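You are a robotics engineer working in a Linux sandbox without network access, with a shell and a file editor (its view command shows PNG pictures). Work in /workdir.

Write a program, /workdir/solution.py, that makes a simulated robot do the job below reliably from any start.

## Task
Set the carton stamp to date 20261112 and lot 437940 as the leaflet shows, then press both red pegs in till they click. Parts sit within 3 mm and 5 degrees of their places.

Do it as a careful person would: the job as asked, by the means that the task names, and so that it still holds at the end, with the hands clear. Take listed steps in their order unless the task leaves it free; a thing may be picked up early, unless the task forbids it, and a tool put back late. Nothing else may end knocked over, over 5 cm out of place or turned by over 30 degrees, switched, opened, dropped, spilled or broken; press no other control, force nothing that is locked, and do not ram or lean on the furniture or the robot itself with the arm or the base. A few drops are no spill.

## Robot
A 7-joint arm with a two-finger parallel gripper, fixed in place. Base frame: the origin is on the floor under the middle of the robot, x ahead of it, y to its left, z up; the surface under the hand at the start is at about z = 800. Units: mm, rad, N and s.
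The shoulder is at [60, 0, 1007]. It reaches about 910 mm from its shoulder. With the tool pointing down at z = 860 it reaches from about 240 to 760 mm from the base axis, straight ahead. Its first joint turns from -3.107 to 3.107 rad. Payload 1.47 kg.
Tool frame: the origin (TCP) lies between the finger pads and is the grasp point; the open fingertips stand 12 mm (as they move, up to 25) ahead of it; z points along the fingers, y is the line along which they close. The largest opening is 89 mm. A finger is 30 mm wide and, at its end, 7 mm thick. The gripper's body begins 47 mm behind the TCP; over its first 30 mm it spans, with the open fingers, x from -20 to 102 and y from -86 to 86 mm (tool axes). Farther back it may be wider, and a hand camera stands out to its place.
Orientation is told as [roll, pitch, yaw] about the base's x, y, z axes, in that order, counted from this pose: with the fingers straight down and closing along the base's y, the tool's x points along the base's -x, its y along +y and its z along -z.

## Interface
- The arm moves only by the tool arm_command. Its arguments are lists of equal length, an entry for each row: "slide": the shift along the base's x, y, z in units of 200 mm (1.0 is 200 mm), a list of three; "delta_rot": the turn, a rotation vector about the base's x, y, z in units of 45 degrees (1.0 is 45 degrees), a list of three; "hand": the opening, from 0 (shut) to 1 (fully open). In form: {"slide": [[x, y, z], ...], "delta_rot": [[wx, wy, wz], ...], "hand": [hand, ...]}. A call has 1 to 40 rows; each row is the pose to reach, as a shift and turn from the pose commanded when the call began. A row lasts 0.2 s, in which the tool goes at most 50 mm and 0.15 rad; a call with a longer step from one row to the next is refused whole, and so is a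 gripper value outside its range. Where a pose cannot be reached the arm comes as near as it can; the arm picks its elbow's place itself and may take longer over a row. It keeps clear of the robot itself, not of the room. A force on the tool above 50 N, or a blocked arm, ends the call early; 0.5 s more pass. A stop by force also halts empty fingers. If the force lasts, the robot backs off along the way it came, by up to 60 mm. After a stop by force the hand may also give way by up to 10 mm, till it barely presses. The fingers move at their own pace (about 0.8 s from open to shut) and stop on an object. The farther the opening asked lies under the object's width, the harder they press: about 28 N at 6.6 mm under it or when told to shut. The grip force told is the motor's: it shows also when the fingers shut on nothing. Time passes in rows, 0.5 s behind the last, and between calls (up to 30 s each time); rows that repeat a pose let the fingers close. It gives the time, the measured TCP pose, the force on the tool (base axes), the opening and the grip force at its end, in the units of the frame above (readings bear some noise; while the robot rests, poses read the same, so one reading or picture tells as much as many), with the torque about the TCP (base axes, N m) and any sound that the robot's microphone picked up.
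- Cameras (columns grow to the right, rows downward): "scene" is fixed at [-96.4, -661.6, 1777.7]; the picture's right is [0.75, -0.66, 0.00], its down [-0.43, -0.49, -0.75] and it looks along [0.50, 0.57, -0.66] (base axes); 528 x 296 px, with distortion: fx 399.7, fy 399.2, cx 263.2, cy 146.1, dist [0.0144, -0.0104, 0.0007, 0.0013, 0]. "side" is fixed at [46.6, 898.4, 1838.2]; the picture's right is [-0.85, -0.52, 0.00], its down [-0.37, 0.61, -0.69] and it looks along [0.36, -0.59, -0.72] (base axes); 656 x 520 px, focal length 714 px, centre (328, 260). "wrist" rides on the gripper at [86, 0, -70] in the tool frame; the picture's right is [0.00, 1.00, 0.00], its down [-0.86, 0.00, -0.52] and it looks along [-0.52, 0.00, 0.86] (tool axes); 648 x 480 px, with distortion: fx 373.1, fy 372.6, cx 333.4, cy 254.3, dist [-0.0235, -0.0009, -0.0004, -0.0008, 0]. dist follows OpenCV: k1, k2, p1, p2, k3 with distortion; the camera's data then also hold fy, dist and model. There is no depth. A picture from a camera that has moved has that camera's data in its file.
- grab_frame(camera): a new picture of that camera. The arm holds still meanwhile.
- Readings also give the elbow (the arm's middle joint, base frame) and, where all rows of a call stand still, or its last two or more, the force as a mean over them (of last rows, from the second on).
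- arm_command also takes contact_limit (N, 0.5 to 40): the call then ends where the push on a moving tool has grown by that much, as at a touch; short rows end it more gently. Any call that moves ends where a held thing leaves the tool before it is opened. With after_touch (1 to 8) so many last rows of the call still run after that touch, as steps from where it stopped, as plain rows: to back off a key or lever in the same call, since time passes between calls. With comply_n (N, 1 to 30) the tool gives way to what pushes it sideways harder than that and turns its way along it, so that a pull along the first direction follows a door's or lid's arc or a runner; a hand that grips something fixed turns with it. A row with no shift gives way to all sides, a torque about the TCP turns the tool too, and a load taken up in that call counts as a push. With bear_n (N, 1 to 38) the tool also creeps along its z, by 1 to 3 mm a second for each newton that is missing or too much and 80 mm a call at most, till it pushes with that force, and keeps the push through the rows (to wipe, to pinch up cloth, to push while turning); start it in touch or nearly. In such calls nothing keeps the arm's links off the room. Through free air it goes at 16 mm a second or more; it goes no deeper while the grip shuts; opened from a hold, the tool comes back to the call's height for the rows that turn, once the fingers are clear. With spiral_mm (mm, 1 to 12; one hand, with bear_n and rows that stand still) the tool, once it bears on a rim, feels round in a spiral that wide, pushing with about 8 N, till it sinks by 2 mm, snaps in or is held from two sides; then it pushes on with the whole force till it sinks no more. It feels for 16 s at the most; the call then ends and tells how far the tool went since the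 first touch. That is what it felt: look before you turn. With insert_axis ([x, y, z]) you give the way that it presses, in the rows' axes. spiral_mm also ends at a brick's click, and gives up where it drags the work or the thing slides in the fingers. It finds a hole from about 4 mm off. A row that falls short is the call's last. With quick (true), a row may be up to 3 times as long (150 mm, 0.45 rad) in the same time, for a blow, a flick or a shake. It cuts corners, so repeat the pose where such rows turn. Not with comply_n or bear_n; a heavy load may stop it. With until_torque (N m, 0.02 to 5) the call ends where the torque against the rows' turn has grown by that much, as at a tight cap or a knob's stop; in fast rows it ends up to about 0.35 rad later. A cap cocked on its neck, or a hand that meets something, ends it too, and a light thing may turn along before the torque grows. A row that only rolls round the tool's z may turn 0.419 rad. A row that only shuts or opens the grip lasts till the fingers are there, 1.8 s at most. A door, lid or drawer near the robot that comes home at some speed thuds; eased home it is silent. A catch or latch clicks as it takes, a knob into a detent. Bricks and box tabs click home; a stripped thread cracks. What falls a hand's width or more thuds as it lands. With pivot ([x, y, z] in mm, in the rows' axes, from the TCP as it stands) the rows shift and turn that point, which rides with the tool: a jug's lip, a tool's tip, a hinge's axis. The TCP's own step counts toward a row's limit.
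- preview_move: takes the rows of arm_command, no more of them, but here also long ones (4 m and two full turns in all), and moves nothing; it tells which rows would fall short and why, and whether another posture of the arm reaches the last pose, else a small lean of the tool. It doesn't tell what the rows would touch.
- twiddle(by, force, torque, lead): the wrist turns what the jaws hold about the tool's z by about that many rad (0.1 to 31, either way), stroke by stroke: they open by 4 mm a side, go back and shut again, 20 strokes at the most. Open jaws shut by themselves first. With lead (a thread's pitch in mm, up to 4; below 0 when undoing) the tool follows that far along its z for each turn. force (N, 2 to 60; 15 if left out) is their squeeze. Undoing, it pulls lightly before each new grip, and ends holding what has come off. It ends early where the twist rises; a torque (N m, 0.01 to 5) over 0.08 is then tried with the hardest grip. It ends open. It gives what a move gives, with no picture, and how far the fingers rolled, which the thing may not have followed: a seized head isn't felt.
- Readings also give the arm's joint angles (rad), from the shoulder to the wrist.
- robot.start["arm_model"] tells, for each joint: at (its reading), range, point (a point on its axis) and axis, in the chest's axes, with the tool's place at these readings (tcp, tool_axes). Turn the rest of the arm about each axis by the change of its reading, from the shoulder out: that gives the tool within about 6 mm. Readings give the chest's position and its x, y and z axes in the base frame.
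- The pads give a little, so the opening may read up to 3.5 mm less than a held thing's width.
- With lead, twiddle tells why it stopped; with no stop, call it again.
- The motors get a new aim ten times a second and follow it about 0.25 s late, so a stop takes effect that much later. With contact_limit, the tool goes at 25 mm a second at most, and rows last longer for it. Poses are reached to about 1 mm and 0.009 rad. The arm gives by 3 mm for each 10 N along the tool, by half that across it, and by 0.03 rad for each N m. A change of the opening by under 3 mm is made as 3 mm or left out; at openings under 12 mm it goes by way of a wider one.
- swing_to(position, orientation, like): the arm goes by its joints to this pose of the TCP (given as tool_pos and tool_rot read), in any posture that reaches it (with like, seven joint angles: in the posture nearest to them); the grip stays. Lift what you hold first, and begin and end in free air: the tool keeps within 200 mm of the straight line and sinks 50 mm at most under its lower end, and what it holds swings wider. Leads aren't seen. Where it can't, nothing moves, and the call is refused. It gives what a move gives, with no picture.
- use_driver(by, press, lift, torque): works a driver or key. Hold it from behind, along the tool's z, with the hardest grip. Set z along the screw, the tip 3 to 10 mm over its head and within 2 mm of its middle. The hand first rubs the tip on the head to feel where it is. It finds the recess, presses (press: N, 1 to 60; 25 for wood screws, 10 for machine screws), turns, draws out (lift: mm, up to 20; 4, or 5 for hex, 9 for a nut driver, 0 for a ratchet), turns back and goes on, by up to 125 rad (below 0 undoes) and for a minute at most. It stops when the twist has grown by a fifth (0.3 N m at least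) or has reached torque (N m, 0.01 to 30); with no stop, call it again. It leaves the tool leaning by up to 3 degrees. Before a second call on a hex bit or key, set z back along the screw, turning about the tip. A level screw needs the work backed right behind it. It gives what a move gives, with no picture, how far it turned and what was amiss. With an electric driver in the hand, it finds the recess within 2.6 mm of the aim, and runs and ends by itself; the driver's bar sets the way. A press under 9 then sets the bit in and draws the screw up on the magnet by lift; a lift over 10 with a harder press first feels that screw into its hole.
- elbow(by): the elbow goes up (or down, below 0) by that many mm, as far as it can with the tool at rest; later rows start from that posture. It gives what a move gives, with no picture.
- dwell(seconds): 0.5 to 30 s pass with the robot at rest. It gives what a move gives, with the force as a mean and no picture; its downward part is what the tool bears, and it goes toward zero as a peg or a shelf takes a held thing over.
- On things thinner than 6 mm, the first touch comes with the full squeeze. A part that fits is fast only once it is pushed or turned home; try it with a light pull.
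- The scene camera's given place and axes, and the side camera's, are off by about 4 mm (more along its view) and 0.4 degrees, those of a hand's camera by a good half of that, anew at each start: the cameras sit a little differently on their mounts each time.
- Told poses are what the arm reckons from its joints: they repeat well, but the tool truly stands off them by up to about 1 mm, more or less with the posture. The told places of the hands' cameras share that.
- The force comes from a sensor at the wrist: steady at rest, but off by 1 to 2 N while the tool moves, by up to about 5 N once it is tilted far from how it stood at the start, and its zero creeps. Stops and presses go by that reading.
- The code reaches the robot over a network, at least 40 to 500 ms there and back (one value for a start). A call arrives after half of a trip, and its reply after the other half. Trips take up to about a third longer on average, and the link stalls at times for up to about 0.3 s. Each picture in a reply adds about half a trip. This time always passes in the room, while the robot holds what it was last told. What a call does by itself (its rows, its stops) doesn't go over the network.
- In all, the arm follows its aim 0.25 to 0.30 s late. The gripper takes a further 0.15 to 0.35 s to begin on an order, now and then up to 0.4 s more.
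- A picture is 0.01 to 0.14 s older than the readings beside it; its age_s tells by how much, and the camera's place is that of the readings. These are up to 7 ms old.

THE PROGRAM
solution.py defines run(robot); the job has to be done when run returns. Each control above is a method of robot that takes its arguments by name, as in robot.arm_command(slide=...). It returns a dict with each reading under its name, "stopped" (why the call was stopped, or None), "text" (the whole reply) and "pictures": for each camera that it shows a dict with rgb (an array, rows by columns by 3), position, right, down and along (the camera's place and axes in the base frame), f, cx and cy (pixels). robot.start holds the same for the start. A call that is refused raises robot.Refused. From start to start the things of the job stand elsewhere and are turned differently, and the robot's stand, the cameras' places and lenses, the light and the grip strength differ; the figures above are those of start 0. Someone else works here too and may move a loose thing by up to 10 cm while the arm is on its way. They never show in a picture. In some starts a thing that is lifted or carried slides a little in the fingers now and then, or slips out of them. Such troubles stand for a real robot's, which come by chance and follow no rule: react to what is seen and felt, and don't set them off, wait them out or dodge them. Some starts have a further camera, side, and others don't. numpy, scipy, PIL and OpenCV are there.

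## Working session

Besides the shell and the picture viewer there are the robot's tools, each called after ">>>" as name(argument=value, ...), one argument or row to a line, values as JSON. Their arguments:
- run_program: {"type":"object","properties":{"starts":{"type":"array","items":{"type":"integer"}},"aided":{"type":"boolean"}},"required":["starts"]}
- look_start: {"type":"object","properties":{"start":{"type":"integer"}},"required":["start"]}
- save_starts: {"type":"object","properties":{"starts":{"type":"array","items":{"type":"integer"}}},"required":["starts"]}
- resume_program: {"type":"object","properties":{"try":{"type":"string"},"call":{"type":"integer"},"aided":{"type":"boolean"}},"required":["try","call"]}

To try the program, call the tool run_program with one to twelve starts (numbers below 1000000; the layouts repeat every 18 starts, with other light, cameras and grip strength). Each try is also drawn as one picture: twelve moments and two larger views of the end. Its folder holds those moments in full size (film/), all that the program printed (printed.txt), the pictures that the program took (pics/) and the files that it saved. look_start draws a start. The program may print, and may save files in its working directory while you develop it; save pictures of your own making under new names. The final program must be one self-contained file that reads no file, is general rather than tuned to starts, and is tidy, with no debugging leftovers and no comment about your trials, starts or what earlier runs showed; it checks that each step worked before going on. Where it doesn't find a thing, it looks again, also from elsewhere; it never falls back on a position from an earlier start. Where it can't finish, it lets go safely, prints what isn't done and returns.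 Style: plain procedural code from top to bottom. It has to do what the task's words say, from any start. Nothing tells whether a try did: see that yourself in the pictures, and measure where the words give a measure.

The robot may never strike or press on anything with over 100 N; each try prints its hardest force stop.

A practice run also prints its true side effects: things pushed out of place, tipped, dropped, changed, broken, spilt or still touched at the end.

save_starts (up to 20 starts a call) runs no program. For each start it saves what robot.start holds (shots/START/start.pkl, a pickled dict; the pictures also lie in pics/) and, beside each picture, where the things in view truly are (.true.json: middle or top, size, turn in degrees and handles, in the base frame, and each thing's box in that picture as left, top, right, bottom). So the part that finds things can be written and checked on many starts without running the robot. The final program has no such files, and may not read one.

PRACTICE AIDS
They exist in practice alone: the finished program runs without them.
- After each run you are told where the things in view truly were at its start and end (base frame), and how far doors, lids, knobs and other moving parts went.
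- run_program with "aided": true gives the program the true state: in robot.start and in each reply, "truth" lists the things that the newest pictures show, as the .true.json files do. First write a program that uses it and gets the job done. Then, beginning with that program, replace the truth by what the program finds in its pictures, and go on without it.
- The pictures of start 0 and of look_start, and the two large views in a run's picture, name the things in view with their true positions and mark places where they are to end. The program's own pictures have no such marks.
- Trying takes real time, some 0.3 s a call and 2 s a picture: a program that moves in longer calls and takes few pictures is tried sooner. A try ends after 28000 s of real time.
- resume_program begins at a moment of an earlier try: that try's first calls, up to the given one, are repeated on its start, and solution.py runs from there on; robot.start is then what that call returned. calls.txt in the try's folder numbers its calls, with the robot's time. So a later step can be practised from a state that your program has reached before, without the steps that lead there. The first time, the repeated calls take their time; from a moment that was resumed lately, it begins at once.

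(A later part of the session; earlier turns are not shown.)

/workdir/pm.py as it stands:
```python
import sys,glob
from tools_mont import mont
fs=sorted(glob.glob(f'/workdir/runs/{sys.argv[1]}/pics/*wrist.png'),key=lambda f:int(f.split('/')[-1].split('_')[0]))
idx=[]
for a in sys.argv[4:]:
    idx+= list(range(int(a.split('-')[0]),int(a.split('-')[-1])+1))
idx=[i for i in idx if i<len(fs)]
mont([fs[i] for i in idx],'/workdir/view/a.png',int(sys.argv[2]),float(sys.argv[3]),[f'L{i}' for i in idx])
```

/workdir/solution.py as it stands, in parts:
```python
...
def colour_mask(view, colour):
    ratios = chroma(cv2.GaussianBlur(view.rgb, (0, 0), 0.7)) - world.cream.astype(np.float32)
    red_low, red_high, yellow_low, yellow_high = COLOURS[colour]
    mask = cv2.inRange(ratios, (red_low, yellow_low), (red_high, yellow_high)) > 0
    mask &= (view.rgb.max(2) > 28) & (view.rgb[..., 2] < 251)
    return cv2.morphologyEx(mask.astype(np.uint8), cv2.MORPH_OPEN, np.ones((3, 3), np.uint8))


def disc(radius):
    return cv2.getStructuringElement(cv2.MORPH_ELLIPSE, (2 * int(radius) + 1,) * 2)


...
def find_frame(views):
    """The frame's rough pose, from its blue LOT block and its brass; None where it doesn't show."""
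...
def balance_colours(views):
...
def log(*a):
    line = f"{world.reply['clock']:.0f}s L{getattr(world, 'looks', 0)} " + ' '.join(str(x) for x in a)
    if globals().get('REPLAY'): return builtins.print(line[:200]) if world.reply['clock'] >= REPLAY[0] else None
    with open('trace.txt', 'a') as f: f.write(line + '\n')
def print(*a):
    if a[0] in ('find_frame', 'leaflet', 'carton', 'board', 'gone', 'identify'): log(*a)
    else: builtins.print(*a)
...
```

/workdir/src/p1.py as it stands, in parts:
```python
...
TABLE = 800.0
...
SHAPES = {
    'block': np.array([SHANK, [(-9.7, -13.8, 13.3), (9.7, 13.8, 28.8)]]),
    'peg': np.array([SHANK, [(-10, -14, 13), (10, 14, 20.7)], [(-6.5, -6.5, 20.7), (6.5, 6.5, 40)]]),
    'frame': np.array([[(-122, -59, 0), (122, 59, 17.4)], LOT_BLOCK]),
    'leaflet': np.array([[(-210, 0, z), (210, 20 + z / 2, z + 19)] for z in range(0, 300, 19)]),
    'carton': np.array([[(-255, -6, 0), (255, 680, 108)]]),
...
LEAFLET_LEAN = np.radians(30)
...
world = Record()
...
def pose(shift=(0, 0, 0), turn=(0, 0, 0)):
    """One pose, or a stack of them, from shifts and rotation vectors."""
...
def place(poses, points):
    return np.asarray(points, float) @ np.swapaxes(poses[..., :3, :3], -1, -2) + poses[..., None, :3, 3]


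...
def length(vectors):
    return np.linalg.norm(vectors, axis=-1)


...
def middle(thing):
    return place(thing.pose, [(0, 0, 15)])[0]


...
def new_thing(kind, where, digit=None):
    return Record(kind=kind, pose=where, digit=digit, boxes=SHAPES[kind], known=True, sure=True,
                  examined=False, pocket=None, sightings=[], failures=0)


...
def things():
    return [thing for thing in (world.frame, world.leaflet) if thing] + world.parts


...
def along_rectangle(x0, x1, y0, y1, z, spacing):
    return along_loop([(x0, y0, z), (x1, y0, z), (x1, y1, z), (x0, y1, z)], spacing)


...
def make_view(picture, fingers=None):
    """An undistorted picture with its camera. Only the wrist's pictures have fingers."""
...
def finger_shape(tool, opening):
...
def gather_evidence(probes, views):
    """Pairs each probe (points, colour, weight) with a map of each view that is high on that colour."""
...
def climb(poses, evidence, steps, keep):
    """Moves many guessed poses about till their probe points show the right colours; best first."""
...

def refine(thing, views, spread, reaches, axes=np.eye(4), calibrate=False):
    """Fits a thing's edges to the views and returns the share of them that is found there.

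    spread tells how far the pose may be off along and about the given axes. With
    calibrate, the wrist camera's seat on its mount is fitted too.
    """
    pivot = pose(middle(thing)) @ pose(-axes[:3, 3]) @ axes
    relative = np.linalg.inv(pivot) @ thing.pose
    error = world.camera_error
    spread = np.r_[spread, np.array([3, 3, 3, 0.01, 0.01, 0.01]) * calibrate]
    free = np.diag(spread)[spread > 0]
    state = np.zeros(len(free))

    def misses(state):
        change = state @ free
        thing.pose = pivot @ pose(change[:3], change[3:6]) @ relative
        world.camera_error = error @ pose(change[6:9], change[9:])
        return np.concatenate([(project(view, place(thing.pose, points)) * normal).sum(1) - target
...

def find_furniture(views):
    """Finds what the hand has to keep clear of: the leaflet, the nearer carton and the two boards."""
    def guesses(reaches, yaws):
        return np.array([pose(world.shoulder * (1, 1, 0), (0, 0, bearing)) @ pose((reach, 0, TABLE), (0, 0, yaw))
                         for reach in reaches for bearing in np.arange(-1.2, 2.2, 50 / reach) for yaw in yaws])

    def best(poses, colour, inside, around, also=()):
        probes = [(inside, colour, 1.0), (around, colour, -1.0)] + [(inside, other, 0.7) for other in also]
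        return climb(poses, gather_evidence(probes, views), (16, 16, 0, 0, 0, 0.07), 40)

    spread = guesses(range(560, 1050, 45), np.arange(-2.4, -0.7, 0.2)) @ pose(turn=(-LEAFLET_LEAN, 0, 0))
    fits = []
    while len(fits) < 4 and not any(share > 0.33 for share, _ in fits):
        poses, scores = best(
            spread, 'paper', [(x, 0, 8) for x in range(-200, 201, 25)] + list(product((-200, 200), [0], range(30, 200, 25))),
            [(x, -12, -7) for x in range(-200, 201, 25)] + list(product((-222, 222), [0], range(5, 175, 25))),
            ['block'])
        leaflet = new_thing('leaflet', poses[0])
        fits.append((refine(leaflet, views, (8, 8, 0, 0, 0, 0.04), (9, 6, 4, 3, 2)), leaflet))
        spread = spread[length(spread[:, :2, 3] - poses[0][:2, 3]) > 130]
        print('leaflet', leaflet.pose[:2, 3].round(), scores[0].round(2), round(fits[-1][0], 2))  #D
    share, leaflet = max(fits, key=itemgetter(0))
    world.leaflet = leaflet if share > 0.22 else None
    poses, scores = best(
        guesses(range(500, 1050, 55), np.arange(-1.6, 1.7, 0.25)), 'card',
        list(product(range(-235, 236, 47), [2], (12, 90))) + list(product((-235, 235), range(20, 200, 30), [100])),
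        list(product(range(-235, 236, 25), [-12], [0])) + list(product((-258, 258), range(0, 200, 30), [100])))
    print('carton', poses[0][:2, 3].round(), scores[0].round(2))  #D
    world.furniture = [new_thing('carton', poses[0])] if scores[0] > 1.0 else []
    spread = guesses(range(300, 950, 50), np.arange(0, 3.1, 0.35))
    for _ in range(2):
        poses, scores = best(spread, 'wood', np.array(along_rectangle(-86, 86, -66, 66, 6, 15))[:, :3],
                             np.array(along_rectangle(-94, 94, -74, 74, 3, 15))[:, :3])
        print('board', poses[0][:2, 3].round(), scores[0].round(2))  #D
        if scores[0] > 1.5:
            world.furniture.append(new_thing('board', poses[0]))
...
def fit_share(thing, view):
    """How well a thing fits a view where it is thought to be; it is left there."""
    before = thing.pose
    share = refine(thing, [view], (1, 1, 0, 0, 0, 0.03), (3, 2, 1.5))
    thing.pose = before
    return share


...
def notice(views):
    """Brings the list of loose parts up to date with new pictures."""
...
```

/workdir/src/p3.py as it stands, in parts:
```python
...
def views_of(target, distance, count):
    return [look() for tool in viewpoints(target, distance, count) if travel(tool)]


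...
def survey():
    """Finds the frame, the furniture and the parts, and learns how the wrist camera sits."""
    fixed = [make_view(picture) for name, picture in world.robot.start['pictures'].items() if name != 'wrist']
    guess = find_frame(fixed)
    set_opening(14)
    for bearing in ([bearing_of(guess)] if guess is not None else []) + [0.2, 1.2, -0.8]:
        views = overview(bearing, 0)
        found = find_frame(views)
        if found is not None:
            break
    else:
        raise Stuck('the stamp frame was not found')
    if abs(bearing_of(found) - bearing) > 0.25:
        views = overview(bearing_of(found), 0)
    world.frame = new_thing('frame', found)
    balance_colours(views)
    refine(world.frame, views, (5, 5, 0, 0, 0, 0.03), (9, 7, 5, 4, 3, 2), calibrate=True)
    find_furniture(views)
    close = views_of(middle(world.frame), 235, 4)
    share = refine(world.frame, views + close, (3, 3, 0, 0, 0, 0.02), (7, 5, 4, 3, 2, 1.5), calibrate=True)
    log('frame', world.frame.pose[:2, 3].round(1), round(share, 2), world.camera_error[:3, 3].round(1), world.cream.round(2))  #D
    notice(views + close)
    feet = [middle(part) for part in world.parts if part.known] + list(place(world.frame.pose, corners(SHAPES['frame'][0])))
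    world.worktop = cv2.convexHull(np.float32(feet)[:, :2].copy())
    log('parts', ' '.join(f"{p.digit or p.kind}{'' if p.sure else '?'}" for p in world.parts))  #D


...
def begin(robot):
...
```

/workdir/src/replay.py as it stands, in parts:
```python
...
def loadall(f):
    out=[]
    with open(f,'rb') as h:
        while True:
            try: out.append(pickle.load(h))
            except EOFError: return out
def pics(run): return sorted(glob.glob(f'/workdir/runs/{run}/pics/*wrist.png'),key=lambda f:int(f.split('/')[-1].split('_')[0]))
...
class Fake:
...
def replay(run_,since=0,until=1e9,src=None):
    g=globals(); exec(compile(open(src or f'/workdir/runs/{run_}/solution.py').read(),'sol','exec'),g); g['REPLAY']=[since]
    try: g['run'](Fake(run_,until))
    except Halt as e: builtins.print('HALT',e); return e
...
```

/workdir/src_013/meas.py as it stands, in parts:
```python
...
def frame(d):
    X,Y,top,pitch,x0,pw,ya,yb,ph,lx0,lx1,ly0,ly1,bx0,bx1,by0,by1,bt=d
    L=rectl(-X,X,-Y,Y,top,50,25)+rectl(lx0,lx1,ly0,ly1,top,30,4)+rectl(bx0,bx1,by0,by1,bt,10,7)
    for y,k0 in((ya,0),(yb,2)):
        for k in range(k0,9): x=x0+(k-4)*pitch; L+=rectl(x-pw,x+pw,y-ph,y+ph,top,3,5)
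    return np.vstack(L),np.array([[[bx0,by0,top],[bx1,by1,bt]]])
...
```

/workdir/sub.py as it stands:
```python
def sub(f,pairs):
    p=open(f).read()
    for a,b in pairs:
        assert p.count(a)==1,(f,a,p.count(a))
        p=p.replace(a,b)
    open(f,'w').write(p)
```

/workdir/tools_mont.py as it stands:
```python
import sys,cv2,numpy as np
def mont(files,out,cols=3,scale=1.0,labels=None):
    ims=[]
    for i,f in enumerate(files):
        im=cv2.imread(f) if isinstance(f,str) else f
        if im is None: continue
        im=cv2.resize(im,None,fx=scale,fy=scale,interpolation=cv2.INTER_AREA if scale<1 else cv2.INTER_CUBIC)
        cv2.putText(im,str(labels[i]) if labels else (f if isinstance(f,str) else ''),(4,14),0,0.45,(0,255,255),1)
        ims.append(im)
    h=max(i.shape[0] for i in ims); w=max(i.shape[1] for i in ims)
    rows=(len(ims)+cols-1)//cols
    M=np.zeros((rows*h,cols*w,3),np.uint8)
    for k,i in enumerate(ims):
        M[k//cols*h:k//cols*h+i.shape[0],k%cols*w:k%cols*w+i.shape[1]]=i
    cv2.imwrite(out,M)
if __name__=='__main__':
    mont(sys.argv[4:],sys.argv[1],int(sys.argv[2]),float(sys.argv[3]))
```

View /workdir/view/a.png

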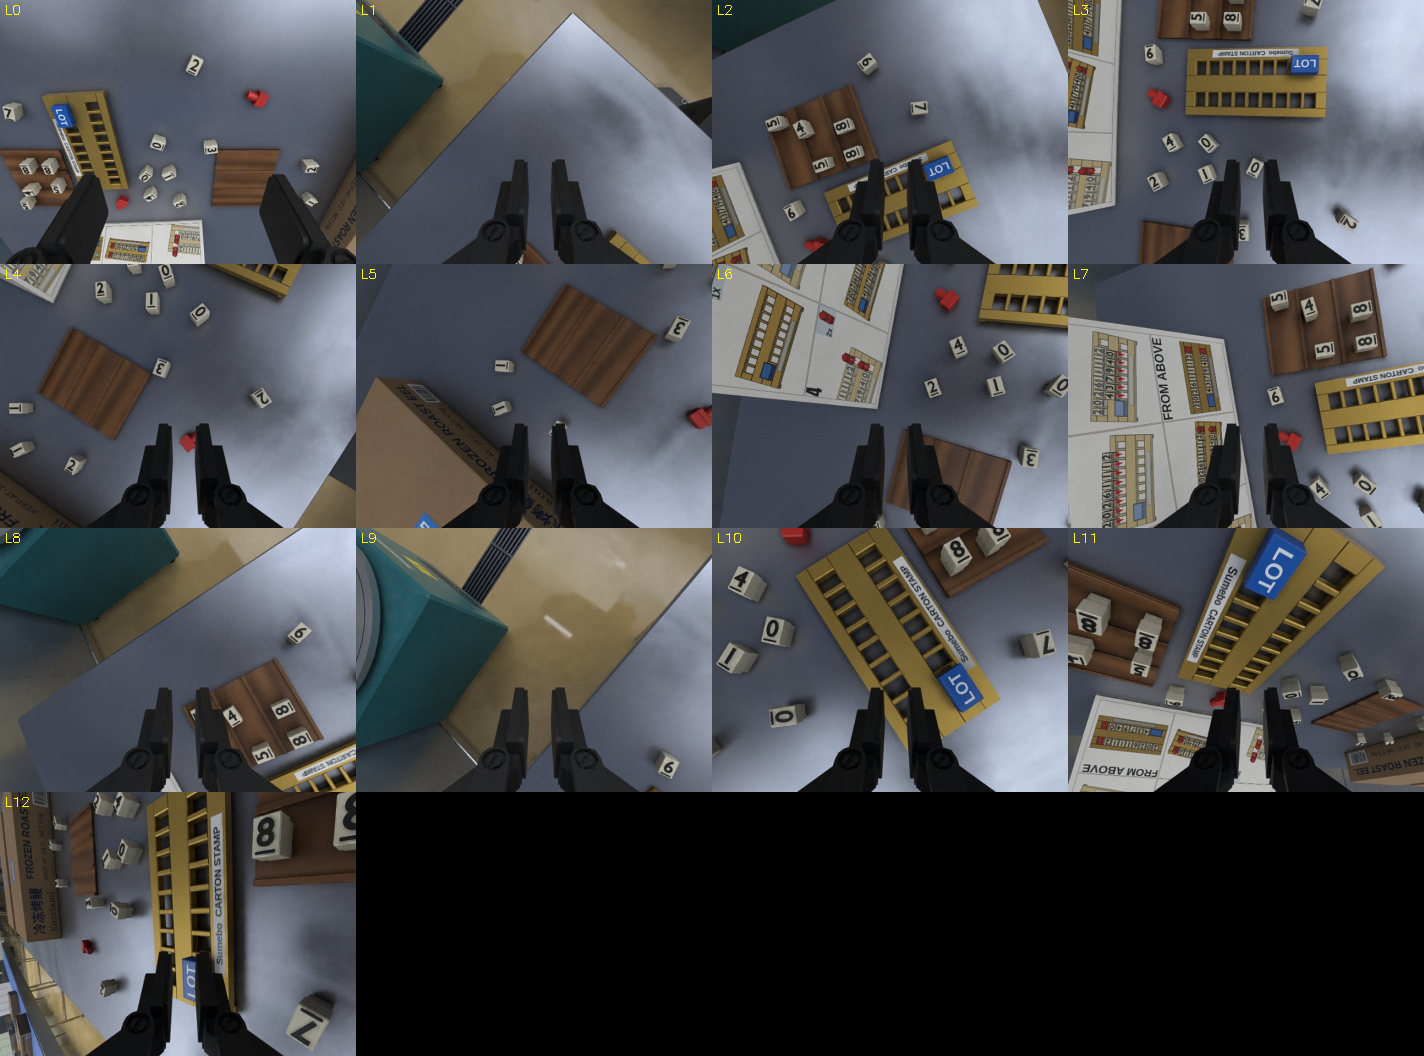

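```bash
cd /workdir && ls runs/*/replies.pkl | wc -l; ls runs/*/replies.pkl | cut -d/ -f2 | tr '\n' ' '; cat src/t24.py; cat src/t26.py; cat sub.py build.py
```

```text
49
010_start0 010_start1 010_start2 010_start3 011_start0 011_start1 011_start12 011_start2 011_start3 011_start8 012_start0 012_start1 012_start11 012_start12 012_start13 012_start14 012_start17 012_start2 012_start4 012_start5 012_start8 012_start9 013_start10 013_start11 013_start12 013_start15 013_start16 013_start3 013_start4 013_start6 013_start7 014_start10 014_start11 014_start12 014_start15 014_start16 014_start4 014_start6 014_start7 015_start180 015_start181 015_start182 015_start183 015_start184 015_start185 015_start186 015_start187 015_start188 015_start189 exec(open('/workdir/src/replay.py').read())
import time
for run_ in sys.argv[1:]:
    g=globals(); exec(compile(open(f'/workdir/runs/{run_}/solution.py').read(),'sol','exec'),g); REPLAY=[1e9]
    old=refine; S=[]
    def refine(thing,views,*a,**k):
        if k.get('calibrate'): S.append((views,thing.pose.copy(),world.camera_error.copy()))
        r=old(thing,views,*a,**k)
        if len(S)==2: S.append(r); raise Halt()
        return r
    try: run(Fake(run_,1e9))
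    except Halt: pass
    refine=old; print=builtins.print; np.set_printoptions(suppress=True,precision=1)
    def st(): return f"{world.frame.pose[:2,3]} {world.camera_error[:3,3]} {np.degrees(turn_between(np.eye(4),world.camera_error))}"
    V=S[1][0]; out=[f'{run_} {S[2]:.2f} {st()}']
    t=time.time()
    for i in range(2): s=refine(world.frame,V,(3,3,0,0,0,.02),(7,5,4,3,2,1.5),calibrate=True)
    out.append(f'| {s:.2f} {world.camera_error[:3,3]}')
    best=(s,world.frame.pose,world.camera_error); b0=best; A=[]
    for d in np.vstack([np.eye(3),-np.eye(3)])*3.5:
        world.frame.pose,world.camera_error=b0[1],b0[2]@pose(d)
        for i in range(2): s=refine(world.frame,V,(3,3,0,0,0,.02),(7,5,4,3,2,1.5),calibrate=True)
        A.append(round(s,2))
        if s>best[0]: best=(s,world.frame.pose,world.camera_error)
    _,world.frame.pose,world.camera_error=best
    print(*out,f'| {best[0]:.2f} {world.camera_error[:3,3]} min {min(A)} {time.time()-t:.0f}s',flush=True)
exec(open('/workdir/src/replay.py').read())
exec(open('/workdir/solution.py').read()); REPLAY=[0]
S,W=pickle.load(open('/tmp/id_015_start186.pkl','rb')); vars(world).update(W); world.grasps={}
np.set_printoptions(suppress=True,precision=2)
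world.camera_error=pose((-3.3,-2.2,5.65),np.radians((-.18,-.03,.05)))
world.frame.pose=pose((623,250.65,800),(0,0,np.radians(-40.88))); move_seated_parts()
world.parts=[p for p in world.parts if length(middle(p)-(678,172,828))>45]
ims=[]
for c,V in S:
    p=new_thing('block',None); doubt(p,c); world.parts.append(p)
    ok=identify(p,V)
    U=usable_grasps(p) if ok else []
    plan=choose(p,U,*resting_places(p))
    builtins.print(ok,c.round(),[round(fit_share(world.frame,v),2) for v in V],len(U),plan and round(np.degrees(lean(plan.target))))
    ims+=[overlay(v,[p],3,(678,172,828),55) for v in V]; forget(p)
cv2.imwrite('/workdir/view/a.png',np.vstack([np.hstack(ims[i:i+4]) for i in range(0,12,4)]))
def sub(f,pairs):
    p=open(f).read()
    for a,b in pairs:
        assert p.count(a)==1,(f,a,p.count(a))
        p=p.replace(a,b)
    open(f,'w').write(p)
import sys,re
s=''.join(open(f'/workdir/src/{f}.py').read() for f in ('p1','p2','p3'))
if 'final' in sys.argv: s=''.join(l for l in s.splitlines(True) if not l.rstrip().endswith('#D'))
else: s+=open('/workdir/src/dbg.py').read()
if 'pegs' in sys.argv: s=s.replace('PEGS_ONLY = False','PEGS_ONLY = True').replace('CAP = [1600]','CAP = [450]')
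open('/workdir/solution.py','w').write(s); compile(s,'s','exec'); print(len(s.splitlines()),'lines')
```

```bash
cd /workdir && python3 - <<'EOF'
from sub import sub
sub('src/p1.py',[
('''    poses, scores = best(
        guesses(range(500, 1050, 55), np.arange(-1.6, 1.7, 0.25)), 'card',
        list(product(range(-235, 236, 47), [2], (12, 90))) + list(product((-235, 235), range(20, 200, 30), [100])),
        list(product(range(-235, 236, 25), [-12], [0])) + list(product((-258, 258), range(0, 200, 30), [100])))
    print('carton', poses[0][:2, 3].round(), scores[0].round(2))  #D
    world.furniture = [new_thing('carton', poses[0])] if scores[0] > 1.0 else []
    spread = guesses(range(300, 950, 50), np.arange(0, 3.1, 0.35))
    for _ in range(2):
        poses, scores = best(spread, 'wood', np.array(along_rectangle(-86, 86, -66, 66, 6, 15))[:, :3],
                             np.array(along_rectangle(-94, 94, -74, 74, 3, 15))[:, :3])
        print('board', poses[0][:2, 3].round(), scores[0].round(2))  #D
        if scores[0] > 1.5:
            world.furniture.append(new_thing('board', poses[0]))
        spread = spread[length(spread[:, :2, 3] - poses[0][:2, 3]) > 250]
''','''

def find_furniture(views):
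    """Finds the two boards and the nearer carton, which can't stand where anything else does."""
    spread = table_poses(range(300, 950, 50), np.arange(0, 3.1, 0.35))
    for _ in range(2):
        poses, scores = fit_outline(spread, views, 'wood', np.array(along_rectangle(-86, 86, -66, 66, 6, 15))[:, :3],
                                    np.array(along_rectangle(-94, 94, -74, 74, 3, 15))[:, :3])
        print('board', poses[0][:2, 3].round(), scores[0].round(2))  #D
        if scores[0] > 1.5:
            world.furniture.append(new_thing('board', poses[0]))
        spread = spread[length(spread[:, :2, 3] - poses[0][:2, 3]) > 250]
    taken = [middle(thing) for thing in things() + world.furniture if thing.sure]
    spread = table_poses(range(500, 1050, 55), np.arange(-1.6, 1.7, 0.25))
    poses, scores = fit_outline(
        spread[~covers(spread, 'carton', taken, 50)], views, 'card',
        list(product(range(-235, 236, 47), [2], (12, 90))) + list(product((-235, 235), range(20, 200, 30), [100])),
        list(product(range(-235, 236, 25), [-12], [0])) + list(product((-258, 258), range(0, 200, 30), [100])))
    likely = poses[(scores > 1.0) & ~covers(poses, 'carton', taken, 0)]
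    world.furniture += [new_thing('carton', where) for where in likely[:1]]
    print('carton', likely[:1, :2, 3].round(), scores[0].round(2), len(likely))  #D
'''),
('''def find_furniture(views):
    """Finds what the hand has to keep clear of: the leaflet, the nearer carton and the two boards."""
    def guesses(reaches, yaws):
        return np.array([pose(world.shoulder * (1, 1, 0), (0, 0, bearing)) @ pose((reach, 0, TABLE), (0, 0, yaw))
                         for reach in reaches for bearing in np.arange(-1.2, 2.2, 50 / reach) for yaw in yaws])

    def best(poses, colour, inside, around, also=()):
        probes = [(inside, colour, 1.0), (around, colour, -1.0)] + [(inside, other, 0.7) for other in also]
        return climb(poses, gather_evidence(probes, views), (16, 16, 0, 0, 0, 0.07), 40)

    spread = guesses(range(560, 1050, 45), np.arange(-2.4, -0.7, 0.2)) @ pose(turn=(-LEAFLET_LEAN, 0, 0))
    fits = []
    while len(fits) < 4 and not any(share > 0.33 for share, _ in fits):
        poses, scores = best(
            spread, 'paper', [(x, 0, 8) for x in range(-200, 201, 25)] + list(product((-200, 200), [0], range(30, 200, 25))),
''','''def table_poses(reaches, yaws):
    return np.array([pose(world.shoulder * (1, 1, 0), (0, 0, bearing)) @ pose((reach, 0, TABLE), (0, 0, yaw))
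                     for reach in reaches for bearing in np.arange(-1.2, 2.2, 50 / reach) for yaw in yaws])


def fit_outline(poses, views, colour, inside, around, also=()):
    """Fits a large thing by points that have its colour and points around it that don't."""
    probes = [(inside, colour, 1.0), (around, colour, -1.0)] + [(inside, other, 0.7) for other in also]
    return climb(poses, gather_evidence(probes, views), (16, 16, 0, 0, 0, 0.07), 40)


def covers(poses, kind, points, depth):
    """At which poses a thing would stand over some of the points by more than a depth."""
    low, high = SHAPES[kind][0, :, :2]
    local = place(np.linalg.inv(poses), points)[..., :2]
    return ((local > low + depth) & (local < high - depth)).all(-1).any(-1)


def find_leaflet(views):
    spread = table_poses(range(560, 1050, 45), np.arange(-2.4, -0.7, 0.2)) @ pose(turn=(-LEAFLET_LEAN, 0, 0))
    fits = []
    while len(fits) < 4 and not any(share > 0.33 for share, _ in fits):
        poses, scores = fit_outline(
            spread, views, 'paper',
            [(x, 0, 8) for x in range(-200, 201, 25)] + list(product((-200, 200), [0], range(30, 200, 25))),
'''),
('''def table_poses(reaches''','''def calibrate(views):
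    """Fits the frame together with the wrist camera's seat on its mount, from several guesses of that seat."""
    start, fits = (world.frame.pose, world.camera_error), []
    for shift in np.vstack([np.zeros(3), 3.5 * np.eye(3), -3.5 * np.eye(3)]):
        world.frame.pose, world.camera_error = start[0], start[1] @ pose(shift)
        for _ in range(3):
            share = refine(world.frame, views, (3, 3, 0, 0, 0, 0.02), (7, 5, 4, 3, 2, 1.5), with_camera=True)
        fits.append((share, world.frame.pose, world.camera_error))
    _, world.frame.pose, world.camera_error = max(fits, key=itemgetter(0))
    log('frame', world.frame.pose[:2, 3].round(1), np.round([fit[0] for fit in fits], 2), world.camera_error[:3, 3].round(1), world.cream.round(2))  #D


def table_poses(reaches'''),
('axes=np.eye(4), calibrate=False):','axes=np.eye(4), with_camera=False):'),
('''    spread tells how far the pose may be off along and about the given axes. With
    calibrate, the wrist camera's seat on its mount is fitted too.''','''    spread tells how far the pose may be off along and about the given axes.
    The wrist camera's seat on its mount can be fitted too.'''),
('0.01, 0.01, 0.01]) * calibrate]','0.01, 0.01, 0.01]) * with_camera]'),
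])
sub('src/p3.py',[
('''    refine(world.frame, views, (5, 5, 0, 0, 0, 0.03), (9, 7, 5, 4, 3, 2), calibrate=True)
    find_furniture(views)
    close = views_of(middle(world.frame), 235, 4)
    share = refine(world.frame, views + close, (3, 3, 0, 0, 0, 0.02), (7, 5, 4, 3, 2, 1.5), calibrate=True)
    log('frame', world.frame.pose[:2, 3].round(1), round(share, 2), world.camera_error[:3, 3].round(1), world.cream.round(2))  #D
    notice(views + close)
''','''    refine(world.frame, views, (5, 5, 0, 0, 0, 0.03), (9, 7, 5, 4, 3, 2), with_camera=True)
    find_leaflet(views)
    find_furniture(views)
    views += views_of(middle(world.frame), 235, 4)
    calibrate(views)
    notice(views)
    find_furniture(views)
''')])
sub('src/p1.py',[('''    spread = table_poses(range(300, 950, 50), np.arange(0, 3.1, 0.35))
''','''    spread, world.furniture = table_poses(range(300, 950, 50), np.arange(0, 3.1, 0.35)), []
''')])
EOF
python3 build.py
cat > src/t28.py <<'EOF'
# offline survey on recorded views with the current solution.py
exec(open('/workdir/src/replay.py').read())
import re,time
def load_views(run_,upto):
    L=loadall(f'/workdir/runs/{run_}/replies.pkl'); P=pics(run_)[1:]; V=[]; rep=L[0]
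    for n,k,r in L[1:]:
        if n=='grab_frame':
            r['pictures']['wrist']['rgb']=cv2.imread(P.pop(0))[:,:,::-1].copy()
            v=make_view(r['pictures']['wrist']); v.fingers=finger_shape(v.pose@np.linalg.inv(world.mount),rep['grip_width']); V.append(v)
            if len(V)==upto: break
        elif not r.get('refused'): rep=r
    return V
def offline_survey(run_,since=0):
    g=globals(); exec(compile(open('/workdir/solution.py').read(),'sol','exec'),g); g['REPLAY']=[since]
    tr=open(f'/workdir/runs/{run_}/trace.txt').read()
    a=int(re.search(r'L(\d+) leaflet',tr).group(1)); b=int(re.search(r'L(\d+) frame \[',tr).group(1))
    begin(Fake(run_,1e9)); V=load_views(run_,b)
    g['overview']=lambda *x: V[max(0,a-9):a]; g['views_of']=lambda *x: V[a:b]; g['set_opening']=lambda o:None
    survey(); return V
if __name__=='__main__' and sys.argv[0].endswith('t28.py'):
  for run_ in sys.argv[1:]:
    t=time.time(); V=offline_survey(run_,1e9)
    F=lambda t:f"{t.kind[0]}({t.pose[0,3]:.0f},{t.pose[1,3]:.0f},{np.degrees(np.arctan2(t.pose[1,0],t.pose[0,0]))%180:.0f})"
    builtins.print(run_,int(run_.split('start')[1])%18,*[F(t) for t in world.furniture+[world.leaflet] if t],world.camera_error[:3,3].round(1),f"{np.mean([fit_share(world.frame,v) for v in V[-4:]]):.2f}",''.join(sorted(p.digit or p.kind[0] for p in world.parts)),sum(not p.sure for p in world.parts),f'{time.time()-t:.0f}s',flush=True)
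EOF
ls -d runs/01[2-5]*/ | cut -d/ -f2 | xargs -P2 -n20 python3 src/t28.py > /tmp/sv.txt 2>&1; sort -k2,2n /tmp/sv.txt | sed 's/  */ /g'
```

```text
1677 lines
012_start0 0 b(630,-209,0) b(631,290,180) c(657,553,3) l(822,138,92) [0.9 2. 2.8] 0.72 001112223445567889bpp 3 20s
015_start180 0 b(630,-208,1) b(631,291,180) c(644,554,1) l(822,139,92) [-2.5 -1.2 0.1] 0.75 001112223445567889bpp 3 19s
012_start1 1 b(631,-208,2) b(632,291,0) c(662,553,2) l(798,43,101) [0.4 0. 0.6] 0.67 001112223445567889pp 2 19s
015_start181 1 b(630,-210,180) b(632,291,180) c(656,553,179) l(800,41,101) [ 0.1 -0.6 1.5] 0.68 001112223445567889pp 2 19s
012_start2 2 b(629,-210,1) b(631,290,0) c(644,548,1) l(797,-15,94) [ 0.1 -1.9 0.1] 0.67 001112223445567889bbpp 4 17s
015_start182 2 b(630,-209,180) b(632,290,180) c(650,546,1) l(798,-13,93) [-0.8 0. -0.2] 0.75 001112223445567889bp 2 20s
013_start3 3 b(631,341,1) b(676,-192,160) c(645,604,3) l(822,13,95) [-2.4 0.2 -1.3] 0.78 001112223445567889bpp 3 19s
015_start183 3 b(677,-191,161) b(631,340,0) c(642,602,2) l(823,15,95) [-2.3 -0.4 1.8] 0.74 001112223445567889bbbpp 5 20s
012_start4 4 b(558,146,6) b(632,-309,180) c(641,449,179) l(827,-31,97) [-0.6 0.4 1.3] 0.76 001112223445567889pp 2 17s
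013_start4 4 b(559,147,7) b(631,-309,0) c(640,450,0) l(829,-39,97) [-0.9 0.1 1. ] 0.77 001112223445567889pp 2 19s
014_start4 4 b(558,147,7) b(631,-309,1) c(640,451,0) l(829,-39,97) [-1. -0. 1.] 0.77 001112223445567889pp 2 17s
015_start184 4 b(557,146,8) b(629,-308,180) c(651,453,0) l(889,-546,180) [-0.7 -1.1 5. ] 0.70 001112223445567889bbbbbbbppp 10 19s
012_start5 5 b(631,-309,0) b(593,184,164) c(653,451,3) l(828,-46,100) [-0.1 -3.1 -0.4] 0.78 001112223445567889pp 2 18s
015_start185 5 b(631,-309,179) b(592,185,164) c(653,454,179) l(828,-47,100) [-0.3 -0.3 -1.2] 0.75 001112223445567889bpp 3 19s
013_start6 6 b(454,439,45) b(805,85,45) c(283,640,45) l(791,345,130) [-2.5 -0.9 -3.2] 0.82 001112223445567889bpp 3 19s
014_start6 6 b(454,439,44) b(805,85,44) c(279,635,45) l(791,345,130) [-2.7 -1. -3.3] 0.82 001112223445567889bpp 3 17s
015_start186 6 b(453,440,44) b(805,85,45) c(276,631,45) l(790,349,131) [-3.3 -2.2 5.6] 0.71 001112223445567889pp 2 18s
013_start7 7 b(631,291,179) b(632,-209,2) c(654,551,1) l(794,48,90) [-0.2 1.5 -3.5] 0.79 001112223445567889bpp 3 20s
014_start7 7 b(631,292,180) b(631,-209,0) c(656,552,0) l(794,48,90) [-0.2 1.5 -3.6] 0.82 001112223445567889pp 2 18s
015_start187 7 b(632,-210,179) b(632,291,2) c(649,555,1) l(795,48,90) [-3.3 0.7 -1.6] 0.77 001112223445567889pp 2 18s
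012_start8 8 b(630,-111,1) b(632,388,1) c(660,648,1) l(827,62,94) [-0.8 -0.1 -1.2] 0.75 00111222445567889bbbpp 5 18s
015_start188 8 b(630,-110,1) b(632,390,180) c(667,653,2) l(818,65,93) [-2.5 -0.9 0.8] 0.74 00111222445567889bbbpp 5 20s
012_start9 9 b(371,522,44) b(735,158,45) c(213,707,49) l(680,493,134) [ 0.1 0.2 -5. ] 0.80 00111222445567889bpp 3 19s
015_start189 9 b(734,157,47) b(370,523,44) c(205,707,46) l(680,488,134) [-0.1 -0.4 -2.8] 0.77 00111222445567889bbpp 4 19s
013_start10 10 b(687,221,179) b(682,-258,1) c(866,-87,82) l(661,500,180) [ 0.9 -0.6 4.1] 0.73 001112223445567889bbbbbbbpp 9 19s
014_start10 10 b(687,222,179) b(682,-259,1) c(867,-97,81) l(660,503,0) [ 0.9 -1.1 3.9] 0.73 001112223445567889bbbbbbppp 9 19s
012_start11 11 b(630,-159,0) b(630,340,179) c(642,604,2) l(807,218,81) [-0.6 -0.5 0.8] 0.72 01112223445567889bbbpp 5 20s
013_start11 11 b(631,-159,0) b(631,340,180) c(643,604,2) l(807,217,81) [-0.7 -0.4 0.9] 0.72 01112223445567889bbbpp 5 19s
014_start11 11 b(630,-159,1) b(631,341,180) c(643,603,2) l(807,218,81) [-0.6 -0.4 0.8] 0.71 01112223445567889bbbpp 5 20s
012_start12 12 b(731,-208,180) b(730,290,180) c(752,554,179) l(934,57,102) [-1.7 0.5 0.7] 0.84 00111223445567889bbbbbpp 7 19s
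013_start12 12 b(729,-209,179) b(730,290,180) c(750,553,179) l(933,57,102) [-1.5 0.2 0.8] 0.84 00111223445567889bbbbbpp 7 19s
014_start12 12 b(730,-209,179) b(731,290,0) c(739,558,0) l(937,59,100) [-1.4 0.3 0.7] 0.84 00111223445567889bbbbbpp 7 18s
012_start13 13 b(735,156,46) b(380,493,43) c(206,706,45) l(657,518,133) [1.7 1.9 1.2] 0.79 001112223445567889pp 3 19s
012_start14 14 b(631,-259,0) b(641,235,5) c(647,505,1) l(831,45,104) [ 1.1 -1. 3. ] 0.78 0011223445567889bbpp 4 19s
013_start15 15 b(630,242,180) b(632,-259,180) c(650,501,179) l(822,-66,97) [-2. -0.7 1.3] 0.80 001112223445567889pp 2 19s
014_start15 15 b(631,-258,0) b(630,241,180) c(652,501,180) l(822,-66,97) [-2.1 -0.7 1.3] 0.80 001112223445567889pp 2 18s
013_start16 16 b(631,-310,0) b(632,191,180) c(655,453,179) l(828,-31,81) [-3.2 0.3 6.3] 0.78 001112223445567889bpp 3 18s
014_start16 16 b(632,191,180) b(632,-309,0) c(655,453,179) l(829,-29,81) [-3.3 0.4 6.1] 0.78 001112223445567889bpp 3 19s
012_start17 17 b(592,299,48) b(242,651,45) c(76,851,46) l(490,667,127) [-0. 1.1 4.3] 0.66 001112223445567889pp 2 17s
```

```bash
cd /workdir && grep -H "leaflet" runs/01[2-5]*/trace.txt | sed 's/runs.//; s/.trace.txt:[0-9]*s L[0-9]* leaflet//; s/  */ /g' | awk '{k=$1; $1=""; a[k]=a[k] " |" $0} END{for(k in a) print k, a[k]}' | sort -t t -k3,3n; python3 pm.py 015_start184 4 0.5 1-12; cp view/a.png view/b.png; python3 pm.py 014_start10 4 0.5 1-12
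```

```text
012_start0  | [822. 144.] 3.58
012_start1  | [798. 51.] 4.44
012_start2  | [800. -23.] 4.34
013_start3  | [822. 13.] 3.08 0.57
012_start4  | [820. -33.] 4.24
013_start4  | [829. -39.] 3.26 0.66
014_start4  | [829. -39.] 3.27 0.57
012_start5  | [828. -41.] 4.25
013_start6  | [791. 345.] 2.57 0.66
014_start6  | [791. 345.] 2.57 0.68
013_start7  | [794. 48.] 3.55 0.58
014_start7  | [794. 48.] 3.51 0.54
012_start8  | [814. 70.] 3.77
012_start9  | [673. 496.] 3.98
013_start10  | [661. 500.] 1.72 0.4
014_start10  | [660. 503.] 1.72 0.36
012_start11  | [808. 210.] 3.77
013_start11  | [807. 217.] 2.56 0.55
014_start11  | [807. 218.] 2.58 0.55
012_start12  | [706. 549.] 2.77
013_start12  | [933. 57.] 2.1 0.65
014_start12  | [937. 59.] 2.08 0.53
012_start13  | [655. 515.] 3.86
012_start14  | [831. 44.] 3.98
013_start15  | [822. -66.] 3.08 0.67
014_start15  | [822. -66.] 3.08 0.62
013_start16  | [828. -31.] 2.59 0.46
014_start16  | [829. -29.] 2.56 0.55
012_start17  | [488. 671.] 3.65
015_start180  | [822. 139.] 2.9 0.55
015_start181  | [800. 41.] 3.04 0.52
015_start182  | [798. -13.] 3.58 0.56
015_start183  | [823. 15.] 2.82 0.48
015_start184  | [ 889. -546.] 1.02 0.54
015_start185  | [828. -47.] 2.96 0.54
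015_start186  | [790. 349.] 2.69 0.62
015_start187  | [795. 48.] 3.17 0.53
015_start188  | [818. 65.] 2.84 0.49
015_start189  | [680. 488.] 5.27 0.51
```

View /workdir/view/b.png

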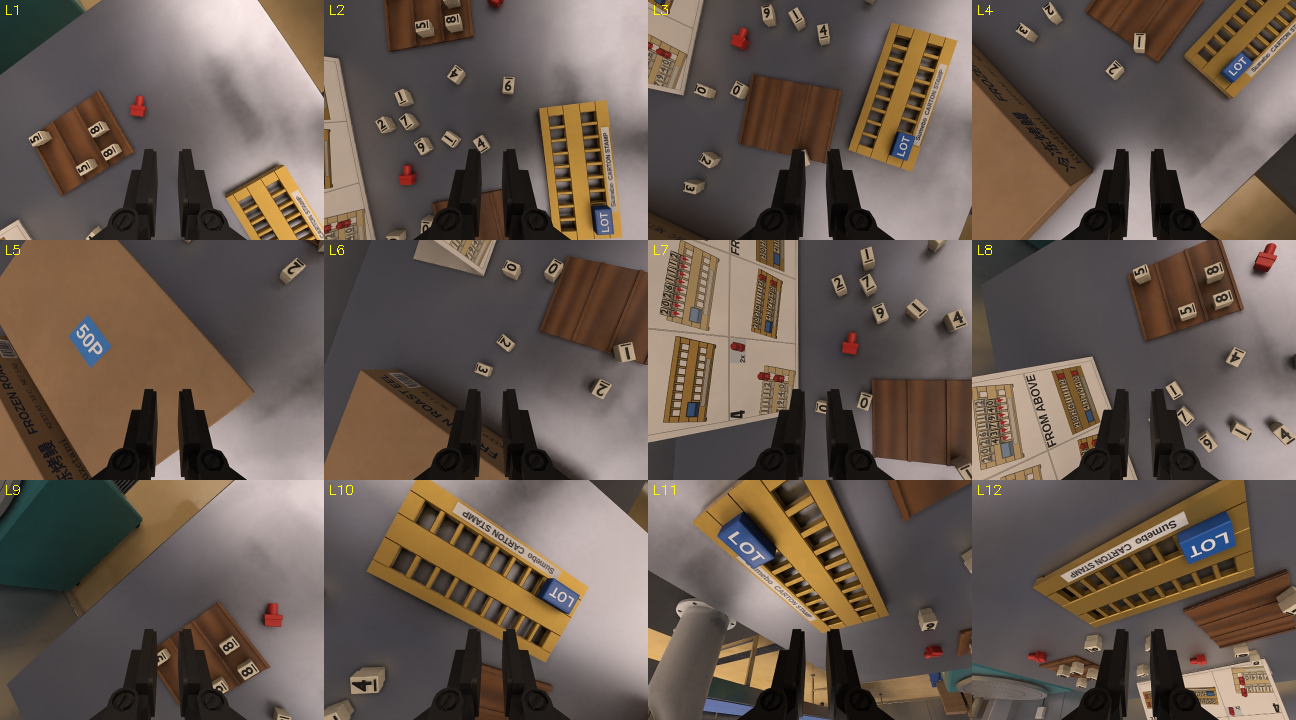

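View /workdir/view/a.png

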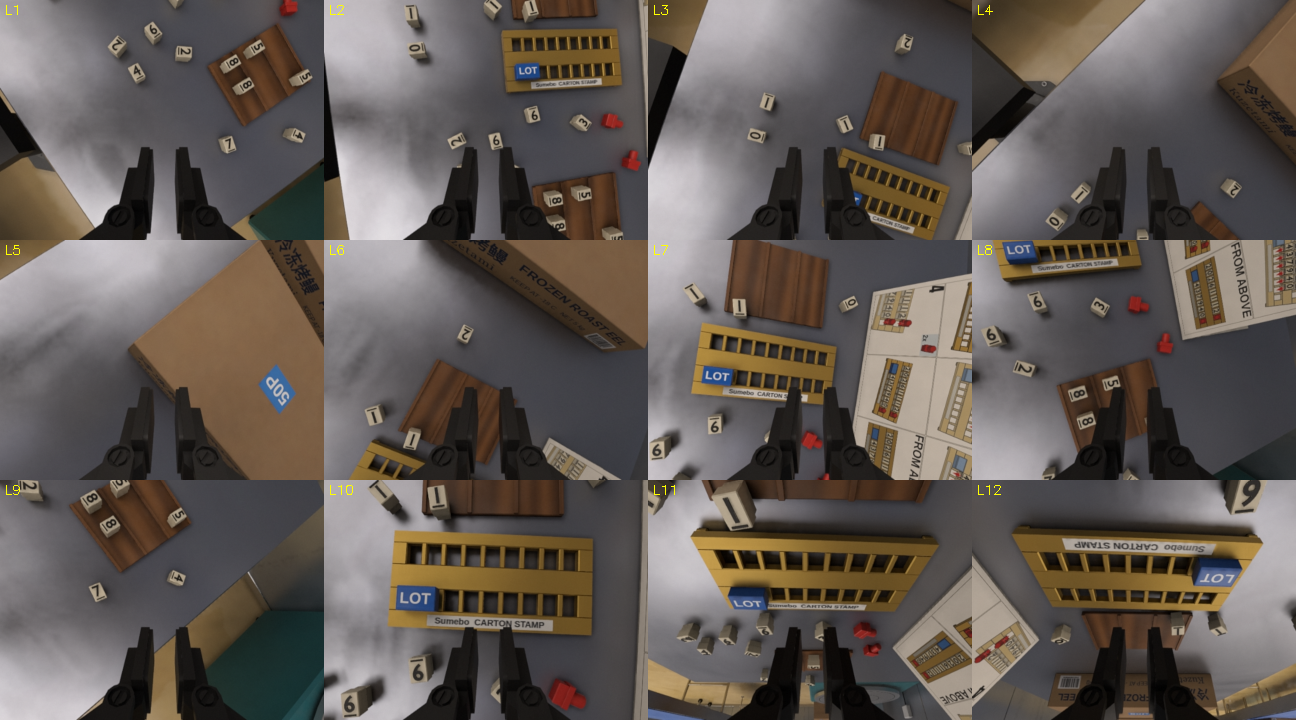

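```bash
cd /workdir && cat > src/t29.py <<'EOF'
exec(open('/workdir/src/t28.py').read())
ims=[]
for run_,idx in (('015_start184',(1,5,6,7)),('014_start10',(4,5,6,7)),('013_start12',(1,5,6,7)),('015_start186',(1,5,6,7))):
    g=globals(); exec(compile(open('/workdir/solution.py').read(),'sol','exec'),g); REPLAY=[1e9]
    begin(Fake(run_,1e9)); V=load_views(run_,9)
    world.frame=new_thing('frame',find_frame(V)); balance_colours(V)
    for i in idx:
        v=V[i]; grey=v.rgb[...,1]
        ink=(grey<0.85*cv2.morphologyEx(grey,cv2.MORPH_CLOSE,disc(3))).astype(np.float32)
        busy=cv2.blur(ink,(41,41))>0.04
        o=v.rgb//2; o[...,0]+=(127*busy).astype(np.uint8); o[...,1]+=100*colour_mask(v,'block'); o[...,2]+=127*colour_mask(v,'paper')
        ims.append(cv2.resize(o[:,:,::-1],None,fx=.5,fy=.5,interpolation=cv2.INTER_AREA))
cv2.imwrite('/workdir/view/a.png',np.vstack([np.hstack(ims[i:i+4]) for i in range(0,16,4)]))
EOF
python3 src/t29.py
```

```text
(no output)
```

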